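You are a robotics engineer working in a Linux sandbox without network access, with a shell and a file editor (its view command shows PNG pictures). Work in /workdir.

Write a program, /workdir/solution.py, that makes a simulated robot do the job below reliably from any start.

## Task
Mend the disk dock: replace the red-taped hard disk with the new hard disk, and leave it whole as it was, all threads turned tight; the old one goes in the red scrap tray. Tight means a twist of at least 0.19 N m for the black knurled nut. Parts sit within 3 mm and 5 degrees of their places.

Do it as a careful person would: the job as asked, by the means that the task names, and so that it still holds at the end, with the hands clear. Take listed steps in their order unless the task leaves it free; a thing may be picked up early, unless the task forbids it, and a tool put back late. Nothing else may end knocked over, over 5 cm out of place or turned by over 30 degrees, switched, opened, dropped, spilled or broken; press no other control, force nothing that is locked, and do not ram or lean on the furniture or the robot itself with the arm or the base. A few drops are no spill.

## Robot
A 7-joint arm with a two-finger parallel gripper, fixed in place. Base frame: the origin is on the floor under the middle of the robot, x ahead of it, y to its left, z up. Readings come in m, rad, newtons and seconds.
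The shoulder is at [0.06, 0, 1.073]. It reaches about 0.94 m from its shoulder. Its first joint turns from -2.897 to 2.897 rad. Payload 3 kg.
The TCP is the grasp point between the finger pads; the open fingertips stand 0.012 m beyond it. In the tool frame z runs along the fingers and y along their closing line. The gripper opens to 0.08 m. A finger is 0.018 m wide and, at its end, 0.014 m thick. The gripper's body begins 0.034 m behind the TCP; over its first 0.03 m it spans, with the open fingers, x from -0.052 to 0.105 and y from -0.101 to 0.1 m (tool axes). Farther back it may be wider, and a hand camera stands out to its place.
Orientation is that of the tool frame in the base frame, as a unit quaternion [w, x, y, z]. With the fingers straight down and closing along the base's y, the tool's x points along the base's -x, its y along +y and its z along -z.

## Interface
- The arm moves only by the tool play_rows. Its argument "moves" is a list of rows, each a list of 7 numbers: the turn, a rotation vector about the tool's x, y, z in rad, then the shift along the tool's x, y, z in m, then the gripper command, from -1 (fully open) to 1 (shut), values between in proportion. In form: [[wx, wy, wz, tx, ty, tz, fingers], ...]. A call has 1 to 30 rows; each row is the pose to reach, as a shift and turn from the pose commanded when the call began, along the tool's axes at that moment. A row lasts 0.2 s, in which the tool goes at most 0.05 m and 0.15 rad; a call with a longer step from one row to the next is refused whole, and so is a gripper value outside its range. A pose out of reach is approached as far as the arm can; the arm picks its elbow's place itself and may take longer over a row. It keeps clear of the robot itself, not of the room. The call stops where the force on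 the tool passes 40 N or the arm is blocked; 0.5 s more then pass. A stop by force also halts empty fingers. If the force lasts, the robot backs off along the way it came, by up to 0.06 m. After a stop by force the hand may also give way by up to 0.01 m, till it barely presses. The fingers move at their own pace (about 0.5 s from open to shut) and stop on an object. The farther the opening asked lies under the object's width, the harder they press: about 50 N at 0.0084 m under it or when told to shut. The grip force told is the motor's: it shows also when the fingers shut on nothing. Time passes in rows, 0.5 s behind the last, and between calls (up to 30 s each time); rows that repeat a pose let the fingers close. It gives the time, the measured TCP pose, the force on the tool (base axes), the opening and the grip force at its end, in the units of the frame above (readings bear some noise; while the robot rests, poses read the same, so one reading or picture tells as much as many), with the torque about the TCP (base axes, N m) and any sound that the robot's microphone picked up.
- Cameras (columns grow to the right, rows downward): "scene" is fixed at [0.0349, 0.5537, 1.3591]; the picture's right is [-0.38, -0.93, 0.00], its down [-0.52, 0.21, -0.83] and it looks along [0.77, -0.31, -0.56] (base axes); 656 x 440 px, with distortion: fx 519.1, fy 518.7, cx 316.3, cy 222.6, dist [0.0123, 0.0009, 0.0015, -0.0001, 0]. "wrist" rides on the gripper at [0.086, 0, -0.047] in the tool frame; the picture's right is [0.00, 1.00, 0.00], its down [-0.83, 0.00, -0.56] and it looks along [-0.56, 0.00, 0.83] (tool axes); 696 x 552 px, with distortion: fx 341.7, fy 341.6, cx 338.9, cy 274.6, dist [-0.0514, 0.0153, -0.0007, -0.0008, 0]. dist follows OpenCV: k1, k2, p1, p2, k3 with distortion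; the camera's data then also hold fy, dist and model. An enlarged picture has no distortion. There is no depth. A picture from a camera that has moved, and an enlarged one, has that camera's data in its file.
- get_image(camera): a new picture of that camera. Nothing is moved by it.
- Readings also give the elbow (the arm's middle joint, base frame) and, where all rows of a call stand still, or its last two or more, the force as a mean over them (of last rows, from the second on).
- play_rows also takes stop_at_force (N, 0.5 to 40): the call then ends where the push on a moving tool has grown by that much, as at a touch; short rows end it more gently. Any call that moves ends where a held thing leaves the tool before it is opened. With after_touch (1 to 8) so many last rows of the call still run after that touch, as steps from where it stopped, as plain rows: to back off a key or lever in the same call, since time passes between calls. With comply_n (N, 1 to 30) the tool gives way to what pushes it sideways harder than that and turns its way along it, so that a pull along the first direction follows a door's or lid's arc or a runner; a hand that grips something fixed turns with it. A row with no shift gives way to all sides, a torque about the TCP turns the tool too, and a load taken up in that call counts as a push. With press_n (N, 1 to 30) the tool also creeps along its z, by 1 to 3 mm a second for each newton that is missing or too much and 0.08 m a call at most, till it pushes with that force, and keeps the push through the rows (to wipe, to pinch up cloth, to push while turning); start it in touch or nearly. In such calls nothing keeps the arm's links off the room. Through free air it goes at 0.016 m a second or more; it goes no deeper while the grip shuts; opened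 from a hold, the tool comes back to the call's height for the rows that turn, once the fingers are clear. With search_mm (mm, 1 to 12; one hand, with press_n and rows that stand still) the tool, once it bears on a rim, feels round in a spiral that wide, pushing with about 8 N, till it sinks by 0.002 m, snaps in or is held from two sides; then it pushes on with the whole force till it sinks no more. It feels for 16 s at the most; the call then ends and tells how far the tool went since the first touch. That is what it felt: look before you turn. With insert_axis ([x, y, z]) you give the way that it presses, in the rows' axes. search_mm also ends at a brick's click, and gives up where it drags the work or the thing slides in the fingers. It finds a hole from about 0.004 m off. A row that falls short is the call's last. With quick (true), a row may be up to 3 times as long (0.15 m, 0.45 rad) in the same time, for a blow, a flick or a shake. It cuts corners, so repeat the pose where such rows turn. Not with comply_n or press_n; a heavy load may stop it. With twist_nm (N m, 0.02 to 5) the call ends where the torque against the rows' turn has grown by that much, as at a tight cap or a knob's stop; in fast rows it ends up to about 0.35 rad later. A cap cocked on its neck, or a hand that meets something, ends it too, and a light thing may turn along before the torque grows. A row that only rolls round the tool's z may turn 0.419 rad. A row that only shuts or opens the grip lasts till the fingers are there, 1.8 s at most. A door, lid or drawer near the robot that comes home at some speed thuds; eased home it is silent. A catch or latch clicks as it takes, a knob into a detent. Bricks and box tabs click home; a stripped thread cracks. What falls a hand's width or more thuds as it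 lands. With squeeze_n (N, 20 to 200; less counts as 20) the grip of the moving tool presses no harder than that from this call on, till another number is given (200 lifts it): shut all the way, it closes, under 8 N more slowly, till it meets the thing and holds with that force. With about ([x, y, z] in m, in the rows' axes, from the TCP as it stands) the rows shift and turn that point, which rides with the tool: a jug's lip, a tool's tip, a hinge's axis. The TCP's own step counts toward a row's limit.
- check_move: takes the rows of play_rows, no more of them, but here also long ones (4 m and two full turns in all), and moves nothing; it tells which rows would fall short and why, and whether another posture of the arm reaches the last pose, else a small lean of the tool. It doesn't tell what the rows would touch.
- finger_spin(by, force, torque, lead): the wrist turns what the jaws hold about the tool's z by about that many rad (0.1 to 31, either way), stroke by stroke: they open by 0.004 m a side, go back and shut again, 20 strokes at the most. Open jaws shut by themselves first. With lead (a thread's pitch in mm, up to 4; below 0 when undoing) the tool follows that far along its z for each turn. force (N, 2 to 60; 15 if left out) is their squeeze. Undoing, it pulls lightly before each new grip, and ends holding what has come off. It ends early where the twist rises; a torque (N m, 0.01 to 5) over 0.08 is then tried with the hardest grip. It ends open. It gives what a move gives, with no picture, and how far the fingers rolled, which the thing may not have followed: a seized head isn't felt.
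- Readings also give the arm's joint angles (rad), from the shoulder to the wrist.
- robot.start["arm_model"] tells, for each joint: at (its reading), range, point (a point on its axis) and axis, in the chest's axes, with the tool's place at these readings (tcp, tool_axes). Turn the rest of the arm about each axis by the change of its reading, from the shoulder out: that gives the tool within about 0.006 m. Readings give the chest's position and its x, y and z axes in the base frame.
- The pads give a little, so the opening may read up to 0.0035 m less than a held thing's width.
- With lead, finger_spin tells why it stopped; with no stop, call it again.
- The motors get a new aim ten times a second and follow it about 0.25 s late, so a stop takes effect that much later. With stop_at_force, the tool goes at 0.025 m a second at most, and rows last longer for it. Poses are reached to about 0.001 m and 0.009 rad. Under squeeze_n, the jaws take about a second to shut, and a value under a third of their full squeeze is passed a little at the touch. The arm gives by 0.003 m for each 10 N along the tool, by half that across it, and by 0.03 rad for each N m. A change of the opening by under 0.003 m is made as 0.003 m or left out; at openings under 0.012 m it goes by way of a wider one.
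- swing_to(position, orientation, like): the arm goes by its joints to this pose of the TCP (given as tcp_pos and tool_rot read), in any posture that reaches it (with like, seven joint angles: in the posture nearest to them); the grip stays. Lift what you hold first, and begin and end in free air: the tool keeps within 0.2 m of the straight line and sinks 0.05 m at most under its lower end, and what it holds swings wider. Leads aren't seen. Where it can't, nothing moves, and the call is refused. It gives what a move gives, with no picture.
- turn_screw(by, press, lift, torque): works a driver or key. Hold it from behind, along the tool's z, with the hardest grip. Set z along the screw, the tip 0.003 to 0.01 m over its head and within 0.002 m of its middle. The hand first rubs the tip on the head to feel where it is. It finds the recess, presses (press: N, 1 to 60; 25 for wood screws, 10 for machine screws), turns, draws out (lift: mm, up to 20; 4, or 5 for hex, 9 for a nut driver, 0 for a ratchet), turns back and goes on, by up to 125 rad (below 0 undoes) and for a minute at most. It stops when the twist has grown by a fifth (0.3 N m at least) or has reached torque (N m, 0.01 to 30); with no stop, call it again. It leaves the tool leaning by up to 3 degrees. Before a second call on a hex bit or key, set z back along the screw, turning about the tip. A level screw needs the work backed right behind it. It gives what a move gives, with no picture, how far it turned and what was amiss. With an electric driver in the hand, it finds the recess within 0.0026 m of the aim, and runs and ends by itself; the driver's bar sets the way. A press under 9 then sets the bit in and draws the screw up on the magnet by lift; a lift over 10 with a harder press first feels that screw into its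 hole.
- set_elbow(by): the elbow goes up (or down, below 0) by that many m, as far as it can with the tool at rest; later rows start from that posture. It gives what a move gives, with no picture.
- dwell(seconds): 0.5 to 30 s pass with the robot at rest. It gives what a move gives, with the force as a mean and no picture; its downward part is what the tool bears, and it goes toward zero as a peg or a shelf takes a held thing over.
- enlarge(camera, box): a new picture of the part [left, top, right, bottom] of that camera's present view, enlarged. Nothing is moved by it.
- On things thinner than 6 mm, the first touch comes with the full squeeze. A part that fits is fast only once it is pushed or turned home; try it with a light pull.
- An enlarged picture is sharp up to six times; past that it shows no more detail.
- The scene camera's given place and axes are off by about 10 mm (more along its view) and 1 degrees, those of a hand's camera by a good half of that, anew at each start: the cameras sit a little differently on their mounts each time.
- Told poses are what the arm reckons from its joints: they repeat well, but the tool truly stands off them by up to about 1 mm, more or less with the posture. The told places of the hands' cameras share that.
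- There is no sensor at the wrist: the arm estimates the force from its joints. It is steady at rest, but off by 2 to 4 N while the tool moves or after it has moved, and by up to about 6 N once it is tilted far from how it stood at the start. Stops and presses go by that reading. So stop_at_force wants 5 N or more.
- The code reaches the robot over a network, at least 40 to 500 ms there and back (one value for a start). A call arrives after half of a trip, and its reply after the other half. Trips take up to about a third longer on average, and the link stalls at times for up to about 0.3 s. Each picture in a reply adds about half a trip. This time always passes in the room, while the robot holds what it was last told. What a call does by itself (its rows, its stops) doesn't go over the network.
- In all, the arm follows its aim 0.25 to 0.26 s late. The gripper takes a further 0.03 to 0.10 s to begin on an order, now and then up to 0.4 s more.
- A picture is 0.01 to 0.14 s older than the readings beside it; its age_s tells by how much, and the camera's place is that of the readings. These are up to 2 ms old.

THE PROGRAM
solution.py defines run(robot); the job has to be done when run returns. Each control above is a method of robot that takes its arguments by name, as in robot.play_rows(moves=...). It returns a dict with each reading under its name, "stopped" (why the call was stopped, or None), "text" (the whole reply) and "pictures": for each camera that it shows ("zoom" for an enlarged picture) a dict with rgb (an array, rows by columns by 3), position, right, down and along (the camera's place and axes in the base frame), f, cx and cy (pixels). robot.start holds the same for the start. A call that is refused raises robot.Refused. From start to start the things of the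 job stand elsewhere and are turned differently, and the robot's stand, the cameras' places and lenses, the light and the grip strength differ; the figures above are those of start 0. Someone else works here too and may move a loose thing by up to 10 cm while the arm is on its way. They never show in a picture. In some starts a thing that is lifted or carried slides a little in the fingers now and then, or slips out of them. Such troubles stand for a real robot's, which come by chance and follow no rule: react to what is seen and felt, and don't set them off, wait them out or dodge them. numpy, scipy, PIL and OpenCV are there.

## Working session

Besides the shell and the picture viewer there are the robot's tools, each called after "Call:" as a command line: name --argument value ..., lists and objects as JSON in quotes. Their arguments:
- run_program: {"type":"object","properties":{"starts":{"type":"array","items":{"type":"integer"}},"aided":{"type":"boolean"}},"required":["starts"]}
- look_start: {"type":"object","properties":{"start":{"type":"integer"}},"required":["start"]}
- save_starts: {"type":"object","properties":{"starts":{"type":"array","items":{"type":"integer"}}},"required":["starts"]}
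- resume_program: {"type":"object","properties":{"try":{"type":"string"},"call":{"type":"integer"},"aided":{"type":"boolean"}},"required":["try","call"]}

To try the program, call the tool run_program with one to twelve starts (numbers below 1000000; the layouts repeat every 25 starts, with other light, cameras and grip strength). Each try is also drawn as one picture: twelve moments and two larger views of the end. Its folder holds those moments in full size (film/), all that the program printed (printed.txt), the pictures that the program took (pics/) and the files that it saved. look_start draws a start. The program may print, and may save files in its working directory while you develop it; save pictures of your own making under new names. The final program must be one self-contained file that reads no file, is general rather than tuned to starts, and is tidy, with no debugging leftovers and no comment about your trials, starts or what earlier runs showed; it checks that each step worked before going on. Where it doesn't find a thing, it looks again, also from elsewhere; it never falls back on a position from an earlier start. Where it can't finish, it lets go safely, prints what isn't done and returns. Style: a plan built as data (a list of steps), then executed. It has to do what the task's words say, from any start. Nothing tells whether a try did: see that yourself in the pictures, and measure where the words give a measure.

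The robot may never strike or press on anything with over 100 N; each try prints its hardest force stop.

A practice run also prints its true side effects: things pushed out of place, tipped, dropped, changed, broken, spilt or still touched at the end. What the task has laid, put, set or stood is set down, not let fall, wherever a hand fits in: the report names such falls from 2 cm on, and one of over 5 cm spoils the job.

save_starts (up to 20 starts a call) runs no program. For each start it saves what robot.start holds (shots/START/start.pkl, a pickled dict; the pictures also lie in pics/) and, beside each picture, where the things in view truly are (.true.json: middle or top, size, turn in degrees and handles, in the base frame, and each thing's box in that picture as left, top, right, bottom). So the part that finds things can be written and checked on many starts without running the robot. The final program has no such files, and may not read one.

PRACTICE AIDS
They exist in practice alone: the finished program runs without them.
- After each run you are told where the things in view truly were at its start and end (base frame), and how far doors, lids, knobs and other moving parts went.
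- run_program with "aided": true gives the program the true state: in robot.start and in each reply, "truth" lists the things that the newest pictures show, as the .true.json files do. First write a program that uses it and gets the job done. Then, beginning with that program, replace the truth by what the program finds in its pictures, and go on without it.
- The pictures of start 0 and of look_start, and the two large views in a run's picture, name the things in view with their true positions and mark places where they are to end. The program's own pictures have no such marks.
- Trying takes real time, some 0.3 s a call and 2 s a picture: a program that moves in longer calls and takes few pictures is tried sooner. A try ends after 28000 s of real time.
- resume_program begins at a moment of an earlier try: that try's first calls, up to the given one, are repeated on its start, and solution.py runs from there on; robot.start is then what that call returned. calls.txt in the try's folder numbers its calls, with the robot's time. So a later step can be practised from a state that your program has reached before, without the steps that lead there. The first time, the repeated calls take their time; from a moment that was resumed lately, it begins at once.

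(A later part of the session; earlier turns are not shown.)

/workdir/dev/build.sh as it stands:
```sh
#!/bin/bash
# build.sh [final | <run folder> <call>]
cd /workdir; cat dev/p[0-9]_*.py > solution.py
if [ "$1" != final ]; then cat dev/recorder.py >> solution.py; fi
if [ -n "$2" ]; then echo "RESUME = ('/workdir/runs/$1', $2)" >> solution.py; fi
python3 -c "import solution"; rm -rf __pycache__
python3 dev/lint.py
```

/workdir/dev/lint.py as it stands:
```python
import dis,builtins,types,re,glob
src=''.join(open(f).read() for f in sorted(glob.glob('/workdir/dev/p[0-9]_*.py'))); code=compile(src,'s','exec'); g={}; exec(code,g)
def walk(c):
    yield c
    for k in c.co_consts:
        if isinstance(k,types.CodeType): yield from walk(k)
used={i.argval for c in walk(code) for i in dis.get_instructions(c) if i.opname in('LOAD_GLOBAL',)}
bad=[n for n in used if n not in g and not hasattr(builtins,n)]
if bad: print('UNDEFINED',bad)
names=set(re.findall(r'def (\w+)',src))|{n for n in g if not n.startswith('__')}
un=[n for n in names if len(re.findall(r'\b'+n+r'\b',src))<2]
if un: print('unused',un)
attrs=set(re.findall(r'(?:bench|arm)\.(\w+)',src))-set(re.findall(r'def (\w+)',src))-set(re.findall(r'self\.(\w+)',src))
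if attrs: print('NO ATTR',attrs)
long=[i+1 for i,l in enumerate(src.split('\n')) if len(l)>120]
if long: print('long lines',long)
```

```bash
cd /workdir && cat dev/p6_hand.py
```

```text
# ---------------------------------------------------------------------------------------------
# Taking and leaving parts. A grip is a pose of the tool in the part's frame.
# ---------------------------------------------------------------------------------------------

NUT_GRIP = shift(z=0.005) @ DOWN
NUT_GRIPS = [turn(z=yaw) @ NUT_GRIP for yaw in np.arange(12) * np.pi / 6]
BAR_GRIPS = [turn(z=yaw) @ shift(z=0.008) @ DOWN for yaw in (0, np.pi)]
EDGE_GRIPS = [turn(z=yaw) @ shift(z=0.043) @ DOWN for yaw in (0, np.pi)]
# The fingers take the faces off the middle, where they pass the stud; they lean to reach farther.
FACE_GRIPS = [turn(z=yaw) @ shift(way * min(0.022 + 0.012 * lean, 0.028), 0, 0.04) @ DOWN @ turn(y=-way * lean)
              for lean in np.arange(0, 0.95, 0.05) for way in (1, -1) for yaw in (-np.pi / 2, np.pi / 2)]
LEANS = np.array([turn(*angles)[:3, 2] for angles in grid((0, -0.5, 0.5), np.arange(-9, 10) / 10, [0])])


def width_in(part, grip):
    return round(np.ptp(PARTS[part][0].corners @ grip[:3, 1]), 4)


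def opening_for(part, grip):
    return min(width_in(part, grip) + 0.016, FULLY_OPEN)


def grip_room(bench, part, grip):
    """The room that the open hand has on its way down to this grip on a loose part; 0 if there is no way."""
    tool = bench.pose(part) @ grip
    if tool[2, 2] > -0.55 or not reachable(tool) or not reachable(raised(tool, 0.04)):
        return 0.0
    if part not in bench.poses:
        return 1.0
    points = hand_skin(opening_for(part, grip))
    if apply(tool, points)[:, 2].min() < bench.level + 0.001:
        return 0.0
    return bench.room(np.vstack([apply(withdrawn(tool, height), points) for height in (0, 0.025, 0.05)]))


def best_grip(bench, part, grips):
    """Of these grips, the one with room for the hand that turns the wrist least, or None."""
    merits = [(min(room, 0.006) - 0.001 * abs(posture(bench.pose(part) @ grip)[1]), grip)
              for grip in grips for room in [grip_room(bench, part, grip)] if room > 0.001]
    return max(merits, key=lambda pair: pair[0], default=(0, None))[1]


def lower(bench, target, force=8, slack=0.002):
    """Goes on to a target gently; tells whether it got there. A first touch may be the arm's own drag."""
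    return bench.arm.feel(target, force) < slack or bench.arm.feel(target, force) < slack


def reach_for(bench, part, grip):
    """Brings the open fingers round a part, after lining them up just over it."""
    def hover():
        return withdrawn(bench.pose(part) @ grip, 0.03)

    host = part if part in bench.poses else bench.where[part]
    bench.rise()
    bench.arm.open(opening_for(part, grip))
    bench.approach(host, lambda: bench.aloft(hover()))
    if grip_room(bench, part, grip) <= 0:
        raise Trouble(f"the hand has no room at the {part}")
    bench.travel(hover())
    bench.line_up(host, hover)
    if not lower(bench, bench.pose(part) @ grip, slack=0.005 if host == part else 0.002):
        bench.lose(part)
        raise Trouble(f"something is in the fingers' way to the {part}")


def hold(bench, part, pose):
    """Shuts the fingers on a part that has this pose; one that lies askew may turn straight between them."""
    def misfit(option):
        return abs(arm.gap - width_in(part, inverse(option)))

    arm = bench.arm
    arm.shut()
    in_hand = inverse(arm.tool) @ pose
    if part == "nut":
        in_hand = in_hand @ turn(z=np.arctan2(in_hand[1, 0], -in_hand[1, 1]))
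    turns = [aligning(axis, (0, np.copysign(1, axis[1]), 0)) for axis in in_hand[:3, :3].T]
    options = [(0.004 * np.linalg.norm(rotvec(way)), way @ in_hand) for way in turns] + [(0.002, in_hand)]
    in_hand = min(options, key=lambda pair: pair[0] + misfit(pair[1]))[1]
    if misfit(in_hand) > 0.004:
        bench.lose(part)
        raise Trouble(f"the fingers have missed the {part}")
    in_hand[1, 3] = 0.0
    bench.held, bench.where[part], bench.in_hand, arm.held_width = part, "hand", in_hand, arm.gap
    bench.poses.pop(part, None)


def take(bench, part, grip):
    reach_for(bench, part, grip)
    hold(bench, part, bench.pose(part))


def lift(bench, height, force):
    """Draws the held part straight up out of whatever it sits in, unless the hand is over everything already."""
    tool, part = bench.arm.tool, bench.held
    if apart(bench.aloft(tool), tool)[0] > 0.002 and not lower(bench, raised(tool, height), force, 0.003):
        bench.lose(part)
        raise Trouble(f"the {part} does not come free")


def let_go(bench, pose=None, widen=0.012):
    """Opens the fingers; the part is left loose at this pose, or else in the dock."""
    part, bench.held = bench.held, None
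    bench.where[part] = "dock" if pose is None else "loose"
    if pose is not None:
        bench.poses[part] = pose
    bench.arm.open(min(bench.arm.gap + widen, FULLY_OPEN))


def free_place(bench, part, grips, up=UP, keep=()):
    """The pose on the mat, with the part's direction up on top, that has most room for it and these grips, or None."""
    mat, half, lying = bench.mat, PARTS[part][0].half, aligning(up, UP)
    things = bench.things(part) + list(keep)
    tall = [thing for thing in things if apply(thing.pose, skin(thing.shape, 1))[:, 2].max() > bench.level + 0.04]
    from_tall = np.minimum(mat.distance_to(tall), mat.from_strange)
    from_any = np.minimum(from_tall, mat.distance_to(things))
    from_edge = np.minimum(from_any, mat.distance_from(~mat.ever_bare))
    hand = np.vstack([apply(lying @ grip, hand_skin(opening_for(part, grip), 0.03)) for grip in grips])
    heights = hand[:, 2] + np.abs(up) @ half
    needs = [(from_edge, apply(lying, skin(PARTS[part][:1], 0.03))), (from_tall, hand[heights < 0.135]),
             (from_any, hand[heights < max(0.04, heights.min() + 0.01)])]
    needs = [(room, np.unique(np.round(points * (1, 1, 0), 3), axis=0)) for room, points in needs]
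    places = mat.square(np.arange(len(mat.points)))[::2, ::2][from_edge[::2, ::2] > half.min()]
    places = mat.points[places] + (0, 0, np.abs(up) @ half)
    dock = bench.poses["dock"][:3, 3]
    places = places[mat.read(mat.from_strange, (places + dock) / 2) > 0.03]
    handy = (0.1 * np.minimum(mat.read(mat.distance_from(~mat.whole), places), 0.12)
             - 0.04 * np.linalg.norm(places - dock, axis=1))
    options = [(-np.inf, None)]
    for yaw in np.linspace(0, 2 * np.pi, 36, endpoint=False):
        rooms = [mat.read(room, places[:, None] + apply(turn(z=yaw), points)).min(1) for room, points in needs]
        least = np.minimum.reduce(rooms)
        merit = np.minimum(least, 0.03) + 0.15 * np.minimum(rooms[0], 0.06) + handy
        for index in sorted(np.flatnonzero(least > 0.006), key=lambda index: -merit[index]):
            pose = upright(*places[index], yaw) @ lying
            postures = [posture(pose @ grip) for grip in grips]
            if all(FOLD + 0.015 < out < STRETCH - 0.015 and abs(roll) < ROLL_PLAY - 0.4 for out, roll in postures):
                options.append((merit[index] - 0.002 * abs(postures[0][1] - 0.4), pose))
                break
    return max(options, key=lambda pair: pair[0])[1]


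def set_down(bench, places, floor=0.0):
    """Sets the held part down by touch, at the first of these places that is not None."""
    def over(height):
        return raised(place @ inverse(bench.in_hand), height)

    part, place = bench.held, next((place for place in places if place is not None), None)
    if place is None:
        raise Trouble(f"there is no room to set the {part} down")
    bench.travel(drawn_in(bench.aloft(over(0))))
    lower(bench, over(0.03), slack=0.004)
    bench.look()
    lower(bench, over(0.004), 6)
    if bench.arm.feel(over(-0.001), 6, 0.001) > 0.004:
        bench.look()
        if bench.pose(part)[2, 3] > place[2, 3] + 0.008:
            raise Trouble(f"something is under the {part}")
    let_go(bench, settled(PARTS[part], bench.pose(part), bench.level + floor))
    bench.arm.move(withdrawn(bench.arm.tool, 0.04))


@functools.lru_cache
def any_grips(part):
    """Grips on a part from all sides, each with a merit for how firmly it holds."""
    solid, grips = PARTS[part][0], []
    pad = grid((-0.006, 0, 0.006), [0], (-0.004, 0.0, 0.004, 0.008, 0.011))
    for closing in [way * axis for axis in np.eye(3)[solid.half < 0.037] for way in (1, -1)]:
        length = np.diag(solid.half)[np.argmax(solid.half * (closing == 0))]
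        for angle, share, depth in grid(np.arange(48) * np.pi / 24, np.arange(-3, 4) * 0.29, (0.008, 0.004, 0, -0.002)):
            grip = aligning((0, 1, 0), closing) @ turn(y=angle)
            surface = np.min((solid.half + share * length * np.sign(grip[:3, 2])) / (np.abs(grip[:3, 2]) + 1e-9))
            grip[:3, 3] = share * length - (surface - depth) * grip[:3, 2]
            bite = np.mean(solid.distance(apply(grip, pad)) < 0)
            if bite > 0.35:
                grips.append((0.6 * bite - 3 * np.linalg.norm(grip[:3, 3]), grip))
    return grips


def suited(part, grip, ups):
    """For which of these directions up a grip comes from above and keeps the hand off the bench."""
    lowest = (apply(grip, hand_skin(opening_for(part, grip), 1.0)) @ ups.T).min(0)
    return (ups @ grip[:3, 2] < -0.55) & (lowest + np.abs(ups) @ PARTS[part][0].half > 0.001)


def way_up(part, grip):
    """The direction of a part that is best turned up to set it down from this grip, and how far from right that is."""
    half = PARTS[part][0].half
    leaning = -LEANS @ grip[:3, :3].T
    ups = np.vstack([np.eye(3), -np.eye(3), leaning, unit(leaning * (half < half.max()))])
    options = [(np.inf, UP)]
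    for up in ups[suited(part, grip, ups)]:
        top = top_face(PARTS[part], up)
        if np.abs(up) @ half < min(np.abs(top) @ half + 0.01, 0.06):
            wrong = {"old disk": 0.5 - 0.5 * abs(top[0]), "bar": 1 - abs(top[2])}.get(part, 1 - top[2])
            options.append((2 * wrong + np.linalg.norm(up - top), up))
    return min(options, key=lambda pair: pair[0])[::-1]


def righting_grips(part, up, like):
    """The grips on a part that lies with this direction up, those first from which it can best be set right."""
    options = [(merit - 0.3 * grip[:3, 2] @ up + 0.01 * grip[:3, 0] @ like[:3, 0] - way_up(part, grip)[1], grip)
               for merit, grip in any_grips(part) if grip[:3, 2] @ up < -0.55]
    return [grip for merit, grip in sorted(options, key=lambda pair: -pair[0]) if merit > -np.inf]


def levelled(pose, grip, yaw):
    """A grip on a part at this pose, with the fingers' closing line made level and then turned."""
    tool = pose @ grip
    pivot = shift(*apply(tool, (0, 0, 0.006)))
    twist = turn(z=yaw) @ aligning(tool[:3, 1], unit(tool[:3, 1] * (1, 1, 0)))
    return inverse(pose) @ pivot @ twist @ inverse(pivot) @ tool


def take_anyhow(bench, part):
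    """Takes a part that lies awkwardly, squarely if there is room, else in line with the dock, or askew."""
    pose = bench.pose(part)
    square = righting_grips(part, pose[2, :3], inverse(pose) @ bench.arm.tool)
    x, y = (inverse(bench.poses["dock"]) @ pose)[:2, np.abs(pose[2, :3]).argmin()]
    grips = (grip if yaw is None else levelled(pose, grip, yaw)
             for yaw in (None, 0, -wrap(4 * np.arctan2(y, x)) / 4, 0.25, -0.25, 0.5, -0.5) for grip in square)
    grip = next((grip for grip in grips if grip_room(bench, part, grip) > 0.0015), None)
    if grip is None:
        raise Trouble(f"the {part} lies where the hand cannot take it")
    take(bench, part, grip)
    lift(bench, 0.03, 15)
    bench.rise()
    bench.look()


def put_aside(bench):
    """Sets the held part down on the mat, as nearly right way up as its grip allows, with room for the next grip."""
    part, grip = bench.held, inverse(bench.in_hand)
    up = way_up(part, grip)[0]
    top = top_face(PARTS[part], up)
    following = [aligning(top, up) @ later for later in righting_grips(part, top, grip) if suited(part, later, top)]
    set_down(bench, (free_place(bench, part, grips, up) for grips in ([grip] + following[:1], [grip])))


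def fetch(bench, part, choose_grip):
    """Takes a part by the chosen grip; if it lies so that there is none, it is set right first."""
    for _ in range(5):
        grip = choose_grip()
        if grip is not None:
            take(bench, part, grip)
            return
        take_anyhow(bench, part)
        put_aside(bench)
        bench.lose(part)
        bench.survey()
    raise Trouble(f"the {part} cannot be set right")
```

```bash
cd /workdir && cat dev/p5_job.py dev/p4_arm.py
```

```text
# ---------------------------------------------------------------------------------------------
# The bench: what stands where, and how the hand gets to it
# ---------------------------------------------------------------------------------------------

BENCH_GUESS = 0.74                  # only to begin the search; the calibration measures the height
TRAVEL_HEIGHT = 0.165               # over the bench, clear of the dock and the new disk
LEAFLET_HEIGHT, LEAFLET_LEAN = 0.3, 0.3
PARTS = {"nut": NUT, "bar": BAR, "old disk": DISK, "new disk": DISK}
FLIPS = [np.eye(4), turn(z=np.pi), turn(x=np.pi), turn(y=np.pi)]


class Bench:
    """Keeps track of the things. A part is in the dock, the holder or the hand, or it is loose or lost."""

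    def __init__(self, robot):
        self.robot, self.arm = robot, Arm(robot)
        self.level = BENCH_GUESS
        self.poses = {}                                 # of the things that stand by themselves
        self.where = {"nut": "dock", "bar": "dock", "old disk": "dock", "new disk": "holder"}
        self.last_seen = {}                             # the poses of lost parts
        self.slot = self.mat = None
        self.lookouts, self.earlier_views, self.earlier_poses = [], [], {}
        self.held = self.in_hand = None                 # the part in the hand, its pose in the tool's frame
        self.disk_home = self.nut_tight = False

    # What is known

    def seat(self, part):
        """A part's place in the dock."""
        x, z = {"nut": (0, NUT_SEAT), "bar": (0, BAR_SEAT)}.get(part, (self.slot, DISK_SEAT))
        return self.poses["dock"] @ shift(x, 0, z)

    def pose(self, part):
        where = self.where[part]
        if where == "dock":
            return self.seat(part)
        if where == "holder":
            return raised(self.poses["holder"], HOLDER_SEAT)
        if where == "hand":
            return self.arm.tool @ self.in_hand
        return self.last_seen[part] if where == "lost" else self.poses[part]

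    def shape(self, name, without=None):
        """A thing's shape, with the parts that sit in it now."""
        if name == "dock":
            docked = {part for part in PARTS if self.where[part] == "dock" and part != without}
            filled = [x for x in SLOTS if x != self.slot or docked & {"old disk", "new disk"}]
            return (DOCK + [disk_at(x, DISK_SEAT) for x in filled]
                    + bar_at(BAR_SEAT) * ("bar" in docked) + [nut_at(NUT_SEAT)] * ("nut" in docked))
        if name == "holder":
            return FULL_HOLDER if self.where["new disk"] == "holder" else HOLDER
        return TRAY if name == "tray" else PARTS[name]

    def things(self, *but):
        """All that is in the way of the hand or of the camera's sight."""
        return [Thing(TRAY_WALLS if name == "tray" else self.shape(name), pose)
                for name, pose in self.poses.items() if name not in but]

    def lose(self, part):
        self.last_seen[part], self.where[part] = self.pose(part), "lost"
        self.poses.pop(part, None)
        if part == self.held:
            self.held = self.arm.held_width = None

    def room(self, points, *but):
        """How far these points are from the things on the mat; unknown ones may lean back, like the leaflet."""
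        from_strange = self.mat.read(self.mat.from_strange, points) + LEAFLET_LEAN * (points[:, 2] - self.level)
        return min(clearance(points, self.things(*but)), from_strange.min())

    # Getting about

    def aloft(self, tool):
        """The pose, raised till the hand and its load are over everything."""
        load = [apply(self.in_hand, skin(PARTS[self.held]))] if self.held else []
        points = apply(tool, np.vstack([hand_skin(self.arm.gap)] + load))
        inside = -self.mat.read(self.mat.from_strange, points) if self.mat else 0.0
        heights = self.level + np.clip(inside / LEAFLET_LEAN, TRAVEL_HEIGHT, LEAFLET_HEIGHT)
        return raised(tool, max(0.0, np.max(heights - points[:, 2])))

    def rise(self):
        top = drawn_in(self.aloft(self.arm.tool))
        if top[2, 3] > self.arm.tool[2, 3] + 0.002:
            self.arm.move(top)

    def travel(self, target):
        """Goes up, across and down to the target."""
        offset = target[:2, 3] - self.arm.tool[:2, 3]
        if np.linalg.norm(offset) > 0.006 or apart(self.arm.tool, target)[1] > 0.06:
            self.rise()
            over = self.aloft(target)
            sag = max(self.aloft(pose)[2, 3] - pose[2, 3] for pose in self.arm.path(over, 0.03))
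            if sag > 0.006:
                self.arm.move(drawn_in(raised(self.arm.tool, sag)))
                over = raised(over, sag)
            if apart(over, target)[0] > 0.002:
                self.arm.move(drawn_in(over))
        self.arm.move(target)

    def look(self):
        view = self.arm.look()
        if self.held:
            self.measure_hold(view)
            view.in_front.append(Thing(PARTS[self.held], self.pose(self.held)))
        return view

    def look_from(self, tool):
        self.travel(drawn_in(self.aloft(tool)))
        return self.look()

    def look_at(self, point, heading, distance, lean=0.0, aside=0.0):
        """Takes a picture of a point, from the side to which the heading points."""
        return self.look_from(aimed_at(point, heading, distance, lean, aside))

    def lookout(self, point, swing=0.0, distance=0.42):
        """A tool pose from which the camera overlooks the bench round a point."""
        return drawn_in(aimed_at(np.array([*point[:2], self.level]), bearing(point) + np.pi + swing, distance, -0.2))

    def look_round(self, point):
        """Yields views of the bench round a point, from one side after another."""
        for swing, aside in ((0, 0), (0.9, 0), (-0.9, 0), (0, 0.3), (0, -0.3), (2.2, 0)):
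            yield self.look_from(self.lookout(apply(turn(z=aside), point), swing, 0.4))

    # Finding things

    def guesses(self, name, view):
        """Rough poses of the dock, the holder or the tray, from the patches of its colour."""
        unknown, shape = view.covered(self.things(name)), self.shape(name)
        if name == "tray":
            mask = ndimage.binary_fill_holes(view.coloured("red"))
        elif name == "holder":
            mask, shape = view.coloured("pink"), HOLDER
            unknown |= ~view.coloured("mat")
        elif self.where["bar"] == "dock":
            mask, shape = view.coloured("blue"), bar_at(BAR_SEAT)
        else:
            unknown |= self.off_mat(view)
            mask = ~view.coloured("mat") & ~unknown
        return candidates([Ballot(view, mask, unknown)], shape, turned_rests(self.level))[:6]

    def off_mat(self, view):
        return ~self.mat.read(self.mat.whole, view.floor(self.level)).reshape(view.rgb.shape[:2])

    def refit(self, name, views, guess, reaches=WIDE):
        spread = np.minimum(resting(guess), ROUND if name == "nut" else ANYHOW)
        return fit(views, self.shape(name), guess, spread, reaches, self.things(name))

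    def spot(self, name, views):
        """Looks for a thing in these views, first where it was; tells whether it is there."""
        known = self.poses.get(name)
        fits = [] if known is None else [self.refit(name, views, known, NARROW)]
        if not fits or fits[0][1] < SURE_FIT:
            guesses = [known] if name in PARTS else [guess for view in views for guess in self.guesses(name, view)]
            fits += [self.refit(name, views, guess) for guess in guesses]
        pose, quality = max(fits, key=lambda pair: pair[1], default=(None, 0.0))
        if quality >= GOOD_FIT:
            self.poses[name] = pose if known is None else facing_like(pose, known)
        return quality >= GOOD_FIT

    def search(self, name):
        """Looks from several sides for a thing that is not where it was."""
        if name in PARTS:
            self.lose(name)
            raise Trouble(f"the {name} is no longer where it was")
        around = self.poses.get(name, self.poses["dock"])[:3, 3]
        if not any(self.spot(name, [view]) for view in self.look_round(around)):
            raise Trouble(f"the {name} is not to be seen")

    def traces(self, part, view, earlier=None):
        """The ballot of where a view may show a lost part."""
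        unknown, bare = view.covered(self.things()), view.coloured("mat")
        if earlier is None:
            unknown |= self.off_mat(view)
            mask = ~bare & ~unknown
        else:
            changed = view.changed(earlier, self.level)
            former = view.covered([Thing(PARTS[part], self.earlier_poses[part])]) | earlier.covered([])
            mask, unknown = changed & ~bare & ~former, unknown | changed | former
        return Ballot(view, view.coloured("blue") & (mask | unknown) if part == "bar" else mask, unknown)

    def leads(self, part, views):
        """Yields poses at which a lost part may lie: from what has changed on the bench, then from new views."""
        shape = PARTS[part]
        ballots = [self.traces(part, view, earlier) for view, earlier in zip(views, self.earlier_views)]
        rests = [rest for height in np.arange(0.01, 0.14, 0.025) for rest in all_rests(self.level + height)]
        guesses = candidates(ballots, shape[:1], rests)[:8]
        fits = [fit(views, shape, guess, ANYHOW, NARROW, self.things())
                for guess in guesses + [self.last_seen[part], self.earlier_poses[part], self.seat(part)]]
        yield from (pose for pose, quality in sorted(fits, key=lambda pair: -pair[1]) if quality >= GOOD_FIT)
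        yield from guesses
        rests = [settled(shape, rest, self.level) for rest in all_rests(0.0)]
        for view in self.look_round(self.last_seen[part][:3, 3]):
            yield from candidates([self.traces(part, view)], shape[:1], rests)[:2]

    def locate(self, part, views):
        """Finds a lost part, however it lies, and measures it from nearby."""
        visits = {}
        for lead in self.leads(part, views):
            point = next((point for point in visits if np.linalg.norm(point - lead[:3, 3]) < 0.05), tuple(lead[:3, 3]))
            if point not in visits:
                visits[point] = [self.look_at(np.array(point), bearing(point) + np.pi + swing, 0.22)
                                 for swing in (-1.0, 0.6, 2.2)]
            guesses = [lead] + [shift(*lead[:3, 3]) @ rest for rest in all_rests(0.0)[5:12] if part == "nut"]
            pose, quality = best_fit(visits[point], PARTS[part], guesses, ANYHOW, self.things())
            if quality >= GOOD_FIT:
                self.found(part, pose, visits[point])
                return
        raise Trouble(f"the {part} is not to be seen")

    def found(self, part, pose, views):
        """Notes where a lost part lies, and which way round."""
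        def likeness(flipped):
            things = self.things() + [Thing(PARTS[part], pose)]
            if part in ("new disk", "nut"):
                return (nut_likeness if part == "nut" else disk_likeness)(views, flipped, things) + 0.01 * flipped[2, 2]
            return flipped[2, 2] - 0.1 * apart(flipped, self.last_seen[part])[1]

        pose = max((pose @ flip for flip in FLIPS), key=likeness)
        if part == "nut":
            pose = pose @ turn(z=np.arctan2(pose[2, 1], pose[2, 0]))
        rest = settled(PARTS[part], pose, self.level)
        if apart(rest, pose)[1] * np.linalg.norm(PARTS[part][0].half) < 0.002:
            pose = rest if apart(rest, pose)[0] < 0.002 else raised(rest, pose[2, 3] - rest[2, 3])
        from_seat = apply(inverse(self.seat(part)), pose[:3, 3])
        if part == "nut" and np.all(np.abs(from_seat) < (0.003, 0.003, 0.012)):
            self.where[part] = "dock"
        else:
            self.where[part], self.poses[part] = "loose", pose

    def survey(self):
        """Looks over the bench, brings the places of all things up to date, and maps the free room."""
        dock = self.poses["dock"][:3, 3]
        self.lookouts = self.lookouts or [self.lookout(apply(turn(z=aside), dock), swing)
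                                          for swing, aside in ((2.3, 0.0), (0.7, -0.11), (-0.9, 0.11))]
        self.rise()
        if not self.held:
            self.arm.open(FULLY_OPEN)
        views = [self.look_from(lookout) for lookout in self.lookouts]
        for name in dict.fromkeys(["dock", "tray", "holder", *self.poses]):
            if not self.spot(name, views):
                self.lose(name) if name in PARTS else self.search(name)
        for part in PARTS:
            if self.where[part] == "lost":
                self.locate(part, views)
        self.mat = self.mat or MatMap(self.poses["dock"][:3, 3])
        self.mat.update(views, self.things())
        if not self.held:
            self.earlier_views, self.earlier_poses = views, {part: self.pose(part) for part in PARTS}

    def approach(self, name, hover):
        """Brings the tool to hover(), a pose near the named thing, and follows if the thing was moved."""
        for _ in range(6):
            target = hover()
            self.travel(drawn_in(target))
            if not self.spot(name, [self.look()]):
                self.search(name)
            elif apart(hover(), target)[0] < 0.005 and apart(hover(), target)[1] < 0.05:
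                return
        raise Trouble(f"the {name} cannot be measured")

    def line_up(self, name, goal, tip=(0, 0, 0)):
        """Corrects the tool's pose to goal() by sight, till the point tip of the tool's frame is right."""
        for attempt in range(6):
            before = self.poses[name]
            if not self.spot(name, [self.look()]) or apart(before, self.poses[name])[0] > 0.004:
                raise Trouble(f"the {name} is no longer where it was")
            miss = np.linalg.norm((apply(goal(), tip) - apply(self.arm.tool, tip))[:2])
            if miss < 0.0003 + 0.0001 * attempt and apart(goal(), self.arm.tool)[1] < 0.005 + 0.002 * attempt:
                return
            self.arm.move(goal())

    def measure_hold(self, view):
        """Finds how the held part lies in the fingers: it may have slid or turned between the pads."""
        across = np.abs(self.in_hand[1, :3]) > 0.7
        spread = np.concatenate([np.where(across, 0.0003, 0.005), np.where(across, 0.1, 0.004)])
        slides = grid((0, -0.005, 0.005), (0, 0.003, 0.006, 0.009, -0.003), (0, -0.1, 0.1, -0.2, 0.2))
        if self.held == "nut" and self.in_hand[2, 2] < -0.99:       # the pads' grooves keep it straight
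            spread, slides = np.array([0.0003, 0.0003, 0.005, 0.004, 0.004, 1e-6]), slides[:25:5]
        slides = [(0, 0, 0)] + sorted(slides, key=lambda slide: np.abs(slide) @ (1, 1, 0.04))
        best, best_quality = None, 0.0
        for index, (x, z, tip) in enumerate(slides):
            guess = self.arm.tool @ shift(x, 0, z) @ turn(y=tip) @ self.in_hand
            pose, quality = fit([view], PARTS[self.held], guess, spread, WIDE if index else NARROW, self.things())
            if quality > best_quality + 0.05:
                best, best_quality = pose, quality
            if best_quality > 0.7 - 0.01 * index:
                break
        if best_quality >= 0.3:
            self.in_hand = inverse(self.arm.tool) @ best

    def is_seated(self, part):
        """Looks from two sides whether a part sits right in its place in the dock; if not, it counts as lost."""
        if self.where[part] != "dock":
            return False
        seat = self.seat(part)
        front = min((yaw_of(seat) + quarter for quarter in (-np.pi / 2, np.pi / 2)),
                    key=lambda heading: abs(posture(pointing_down(seat[:3, 3], heading))[1]))
        views = [self.look_at(seat[:3, 3], front + swing, 0.2, 0.3) for swing in (0.5, -0.5)]
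        if not self.spot("dock", views):
            self.search("dock")
        others = self.things("dock") + [Thing(self.shape("dock", without=part), self.poses["dock"])]
        pose, quality = fit(views, PARTS[part], self.seat(part), NEARLY_LEVEL / 4, NARROW, others)
        if quality < GOOD_FIT or apart(pose, self.seat(part))[0] > 0.002:
            self.lose(part)
        return self.where[part] == "dock"


# ---------------------------------------------------------------------------------------------
# The arm
# ---------------------------------------------------------------------------------------------

SHOULDER = np.array([0.06, 0.0, 1.073])
FOLD, STRETCH = 0.33, 0.71          # the least and the most that is asked of the arm, from shoulder to wrist
WRIST_BACK, WRIST_ASIDE = 0.207, 0.088
ROLL_MIDDLE, ROLL_PLAY = -0.785, 2.55
CAMERA = shift(0.086, 0, -0.047) @ turn(y=-0.5966) @ turn(z=np.pi / 2)
DOWN = turn(x=np.pi)
FULLY_OPEN = 0.08
# bearing, distance and height from the shoulder: the hand passes between the shoulder and the mast
ROUND_MAST = ((2.6, 0.45, 0.08), (3.05, 0.42, 0.15), (3.05, 0.12, 0.15), (2.5, 0.12, 0.15), (1.9, 0.12, 0.15),
              (1.2, 0.12, 0.15), (1.2, 0.42, 0.1))


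class Trouble(Exception):
    """A step did not work."""


def pointing_down(position, heading, lean=0.0):
    """A tool pose with the camera's side towards the heading; the fingers lean away from that side."""
    return upright(*position, heading) @ DOWN @ turn(y=-lean)


def aimed_at(point, heading, distance, lean=0.0, aside=0.0):
    """Such a tool pose, placed so that the camera has the point before it."""
    tool = pointing_down(point, heading, lean)
    return shift(*(point - apply(tool @ CAMERA, (aside, 0, distance)))) @ tool


def raised(pose, by):
    return shift(z=by) @ pose


def withdrawn(tool, by):
    """The tool's pose, moved up as steeply as a thing between the open fingers allows."""
    return shift(*by * unit(UP - tool[2, 1] * tool[:3, 1])) @ tool


def bearing(position):
    return np.arctan2(position[1] - SHOULDER[1], position[0] - SHOULDER[0])


def posture(tool):
    """How far the arm is stretched at this tool pose, and its last joint's angle from mid-range."""
    local = apply(inverse(tool), SHOULDER) + (0, 0, WRIST_BACK)
    stretch = np.hypot(np.hypot(local[0], local[1]) - WRIST_ASIDE, local[2])
    return stretch, wrap(-np.arctan2(local[1], local[0]) - ROLL_MIDDLE)


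def reachable(tool):
    stretch, roll = posture(tool)
    return FOLD <= stretch <= STRETCH and abs(roll) <= ROLL_PLAY


def drawn_in(tool):
    """The pose, brought towards the shoulder as far as the arm's length demands."""
    inward = unit((SHOULDER - tool[:3, 3]) * (1, 1, 0))
    for _ in range(200):
        if posture(tool)[0] <= STRETCH:
            break
        tool = shift(*0.003 * inward) @ tool
    return tool


def swing_and_heading(tool):
    """An orientation as a swing of the fingers from straight down and a heading."""
    swing = rotvec(aligning(-UP, tool[:3, 2]))
    return swing, yaw_of(turn(*-swing) @ tool)


class Arm:
    """Moves the tool between poses, all in the frame in which the hand camera's place is told."""

    def __init__(self, robot):
        self.robot = robot
        self.mount, self.offset = np.eye(4), np.zeros(3)
        self.opening, self.held_width = FULLY_OPEN, None
        self.reading = self.tool = None
        self.sounds = ""
        self.note(robot.start)
        self.view(robot.start["pictures"]["wrist"])

    @property
    def gap(self):
        return self.reading["finger_gap"]

    @property
    def force(self):
        return np.array(self.reading.get("mean force", self.reading["ft_force"]), float)

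    def note(self, reading):
        """Takes in the reply of a move; tells why it stopped, if it did."""
        self.reading = reading
        self.sounds += str(reading.get("heard", ""))
        w, x, y, z = reading["tool_rot"]
        self.tool = shift(*(reading["tcp_pos"] + self.offset))
        self.tool[:3, :3] = Rotation.from_quat([x, y, z, w]).as_matrix()
        return reading["stopped"] or ""

    def view(self, picture):
        view = View(picture, self.mount)
        self.tool = view.told @ inverse(CAMERA)
        self.offset = self.tool[:3, 3] - self.reading["tcp_pos"]
        view.in_front = [Thing(fingers(self.gap), self.tool)]
        return view

    def look(self):
        return self.view(self.robot.get_image(camera="wrist")["pictures"]["wrist"])

    def has_lost_hold(self):
        return self.held_width is not None and self.gap < self.held_width - 0.005

    def rows(self, poses):
        return [[*map(float, rotvec(step)), *map(float, step[:3, 3]), float(1 - 2 * self.opening / FULLY_OPEN)]
                for step in inverse(self.tool) @ poses]

    def play(self, poses, **options):
        stopped = self.note(self.robot.play_rows(moves=self.rows(poses), **options))
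        if self.has_lost_hold():
            raise Trouble("it slipped out of the fingers")
        return stopped

    def path(self, target, pace):
        """Poses on the straight way to the target, turning the way round that the last joint allows."""
        (swing, heading), (end_swing, end_heading) = swing_and_heading(self.tool), swing_and_heading(target)
        here, there = self.tool[:3, 3], target[:3, 3]
        roll = self.reading["joint angles"][6] - ROLL_MIDDLE
        expected = wrap(bearing(there) - bearing(here)) - (posture(target)[1] - roll)
        spin = expected + wrap(end_heading - heading - expected)
        turning = abs(spin) + np.linalg.norm(end_swing - swing)
        count = int(max(np.linalg.norm(there - here) / pace, turning / 0.14)) + 1
        return [shift(*(here + share * (there - here))) @ turn(*(swing + share * (end_swing - swing)))
                @ turn(z=heading + share * spin) @ DOWN for share in np.arange(1, count + 1) / count]

    def swing(self, target):
        """Goes by the joints to a pose high in the air, into the posture with the elbow up; tells whether it could."""
        x, y, z, w = map(float, Rotation.from_matrix(target[:3, :3]).as_quat())
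        like = [float(bearing(target[:3, 3])), 0.2, 0.0, 1.8, 0.0, 1.1, float(posture(target)[1] + ROLL_MIDDLE)]
        position = [*map(float, target[:3, 3] - self.offset)]
        try:
            return not self.note(self.robot.swing_to(position=position, orientation=[w, x, y, z], like=like))
        except self.robot.Refused:
            return False

    def round_mast(self):
        """Frees an arm that is behind the robot's mast; tells whether that way was open."""
        way = [pointing_down(SHOULDER + apply(turn(z=towards), (out, 0, up)), towards + np.pi / 2)
               for towards, out, up in ROUND_MAST]
        if "fall short" in self.robot.check_move(moves=self.rows(way))["text"]:
            return False
        for pose in way:
            self.move(pose)
        return True

    def move(self, target, pace=0.035):
        """Goes straight through free air, and makes sure that it has arrived."""
        for _ in range(5):
            poses = self.path(target, pace)
            stopped = self.play(poses[:20] + poses[:20][-1:])
            if stopped:
                raise Trouble(f"the arm was {stopped}")
            distance, angle = apart(self.tool, target)
            if len(poses) <= 20 and distance < 0.004 and angle < 0.03:
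                return
            if apart(self.tool, poses[:20][-1])[0] > 0.01:
                self.note(self.robot.set_elbow(by=0.15))
        raise Trouble("the arm does not reach where it should")

    def feel(self, target, force, pace=0.005):
        """Goes straight till the target or a touch; tells how far short it has stayed."""
        poses = self.path(target, max(pace, apart(self.tool, target)[0] / 25))
        self.play(poses, stop_at_force=force)
        return apart(self.tool, target)[0]

    def open(self, gap):
        self.opening, self.held_width = gap, None
        self.play([self.tool] * 2)

    def shut(self, squeeze=200):
        self.opening = 0.0
        self.play([self.tool] * 3, squeeze_n=squeeze)
```

```bash
cd /workdir && cat dev/recorder.py dev/lg; dev/build.sh
```

```text
# ======== development only ========
import pickle as _pk, time as _time, traceback as _tb, os as _os, glob as _glob
RESUME = None
DROPS = ()
SEED = 0
ALL = ('remove_nut','remove_bar','scrap_old_disk','fit_new_disk','refit_bar','refit_nut')
def tilt_of(p): return np.arccos(np.clip(p[2,2],-1,1))
def _ps(p): return '[%.4f %.4f %.4f] y%.1f t%.1f'%(*p[:3,3],np.degrees(yaw_of(p)),np.degrees(tilt_of(p)))
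class _End(BaseException): pass
class _Rec:
    def __init__(s, robot, old=None, upto=10**9):
        s.r=robot; s.Refused=robot.Refused if robot else RuntimeError; s.log=[]; s.lines=[]; s.old=[]; s.n=0; s.seen={}; s.pic=''
        if old:
            s.old=_pk.load(open(old+'/rec.pkl','rb'))[:upto+1]
            own=sorted(_glob.glob(old+'/pics/*.png'),key=lambda f:int(_os.path.basename(f).split('_')[0]))
            allp=[p for e in _pk.load(open(old+'/rec.pkl','rb')) for p in e[2].get('pictures',{}).values() if 'file' not in p]
            own=own[len(own)-len(allp):]
            for e in s.old:
                for p in e[2].get('pictures',{}).values():
                    if 'file' not in p: p['file']=own.pop(0)
        s.start=s._call('start',{})
    def say(s,*a): s.lines.append(' '.join(str(x) for x in a))
    def _call(s,name,kw):
        if s.n<len(s.old):
            n0,k0,r=s.old[s.n]
            if n0!=name: s.say('DIVERGED',s.n,n0,name); raise _End()
            r=dict(r); r['pictures']={c:dict(p,rgb=cv2.imread(p['file'])[:,:,::-1]) for c,p in r.get('pictures',{}).items()}
        elif s.r is None: raise _End()
        else:
            try: r=s.r.start if name=='start' else s._faulty(name,kw)
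            except s.Refused as e: r={'refused':str(e)}
        s.log.append((name,kw,dict(r,pictures={c:{k:v for k,v in p.items() if k!='rgb'} for c,p in r.get('pictures',{}).items()})))
        k={a:(b if a!='moves' else len(b)) for a,b in kw.items()}
        if 'refused' in r: s.say(s.n,name,k,'REFUSED',r['refused']); s.n+=1; raise s.Refused(r['refused'])
        if 'tcp_pos' in r: s.say(s.n,name[:6],str(k).replace("'",""),'t',r['time_s'],r['tcp_pos'],'F',r['ft_force'],'g',r['finger_gap'],'q7',r['joint angles'][6],('STOP '+r['stopped'].replace('stopped in row ','').split('the force on the tool changed')[0][:110]) if r['stopped'] else '',('HEARD '+str(r['heard'])) if 'heard' in r else '',r.get('fingers rolled',''))
        else: s.say(s.n,name,*[p.get('file','') for p in r.get('pictures',{}).values()])
        if r.get('truth') and name!='play_rows':
            for t in r['truth']:
                key=(t['name'],str(t.get('centre')),t['yaw'],t.get('tilt'))
                if 'centre' in t and key not in s.seen and any(w in t['name'] for w in ('disk','nut','bar','scrap')): s.seen[key]=1; s.say('      TRUE',*key)
        s.n+=1
        return {k:v for k,v in r.items() if k!='truth'}
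    def _faulty(s,name,kw):
        step=[f.name for f in _tb.extract_stack() if f.name in DROPS]
        if name=='play_rows' and step and s.bench.held and s.bench.arm.held_width:
            if 'rng' not in s.__dict__: s.rng=np.random.default_rng(int(abs(s.start['tcp_pos'][0])*1e4)+SEED); s.left={}
            left=s.left.setdefault(step[0],s.rng.uniform(0.02,0.42)); rows=np.array(kw['moves'])
            way=np.cumsum(np.linalg.norm(np.diff(np.vstack([np.zeros(3),rows[:,3:6]]),axis=0),axis=1))
            s.left[step[0]]-=way[-1]
            if 0<left<=way[-1]:
                k=int(np.searchsorted(way,left)); rows=rows[np.minimum(np.arange(k+3),len(rows)-1)]; rows[k:,6]=max(-1,1-2*(s.bench.arm.gap+0.005)/0.08)
                s.r.play_rows(**dict(kw,moves=rows.tolist())); s.say('   INJECTED DROP',s.bench.held)
                return s.r.play_rows(moves=[[0,0,0,0,0,0,1]]*3)
        return getattr(s.r,name)(**kw)
    def __getattr__(s,name): return lambda **kw: s._call(name,kw)
_run=run
def run(robot, old=None, upto=10**9):
    global print, fit, fit_mount, disk_likeness
    if RESUME and robot: old,upto=RESUME
    rec=_Rec(robot,old,upto); import builtins
    def print(*a): rec.say('##',*a); builtins.print(*a) if robot else None
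    if not hasattr(Bench,'_o'): Bench._o=(Bench.spot,Bench.measure_hold,fit,fit_mount,disk_likeness,Bench.__init__,Bench.found)
    o_spot,o_hold,o_fit,o_mount,o_side,o_init,o_found=Bench._o; Q=[]
    def fit(*a,**k):
        r=o_fit(*a,**k); Q.append(round(float(r[1]),2))
        if _tb.extract_stack(limit=2)[0].name=='is_seated': rec.say('   seated',Q[-1],np.round((inverse(a[2])@r[0])[:3,3]*1000,1))
        return r
    def fit_mount(*a):
        r=o_mount(*a); rec.say('   mount',np.round(r[0][:3,3]*1000,1),np.round(rotvec(r[0])*1000,1),_ps(r[1]),round(r[2],2)); return r
    def disk_likeness(*a):
        r=o_side(*a); rec.say('   side',r); return r
    def spot(b,name,view,*a,**k):
        Q.clear(); r=o_spot(b,name,view,*a,**k); rec.view=view; rec.say('   spot',name,r,Q[:8],_ps(b.poses[name]) if r and name in b.poses else ''); return r
    def mhold(b,view):
        Q.clear(); r=o_hold(b,view); rec.say('   hold',b.held,len(Q),Q[0],max(Q),np.round(b.in_hand[:3,3]*1000,1),np.round(b.in_hand[:3,2],3)); return r
    def found(b,part,pose,views):
        rec.views=views; o_found(b,part,pose,views); rec.say('   FOUND',part,b.where[part],Q[-3:],_ps(b.pose(part)),np.round(b.pose(part)[:3,2],2))
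    Bench.found=found
    def init(b,r): rec.bench=b; o_init(b,r)
    Bench.spot,Bench.measure_hold,Bench.__init__=spot,mhold,init
    t0=_time.process_time()
    try: _run(rec)
    except _End: rec.say('END OF RECORD')
    except Exception as e: rec.say(*[f'{f.name}:{f.lineno}' for f in _tb.extract_tb(e.__traceback__)]); print('CRASH',repr(e))
    rec.say('cpu',_time.process_time()-t0)
    if robot:
        _pk.dump(rec.log,open('rec.pkl','wb')); open('log.txt','w').write('\n'.join(rec.lines)+'\n')
    return rec
#!/bin/bash
# lg run [n last lines]
grep -v '^[0-9]* get_image' /workdir/runs/$1*/log.txt | sed 's/play_r {moves: /p/; s/stop_at_force/sf/' | cut -c1-${3:-170} | tail -n ${2:-30}
```

```bash
cd /workdir && dev/build.sh && ls runs | tail -3 && tail -3 solution.py
```

```text
024_start4
024_start7
024_start9
    if robot:
        _pk.dump(rec.log,open('rec.pkl','wb')); open('log.txt','w').write('\n'.join(rec.lines)+'\n')
    return rec
```

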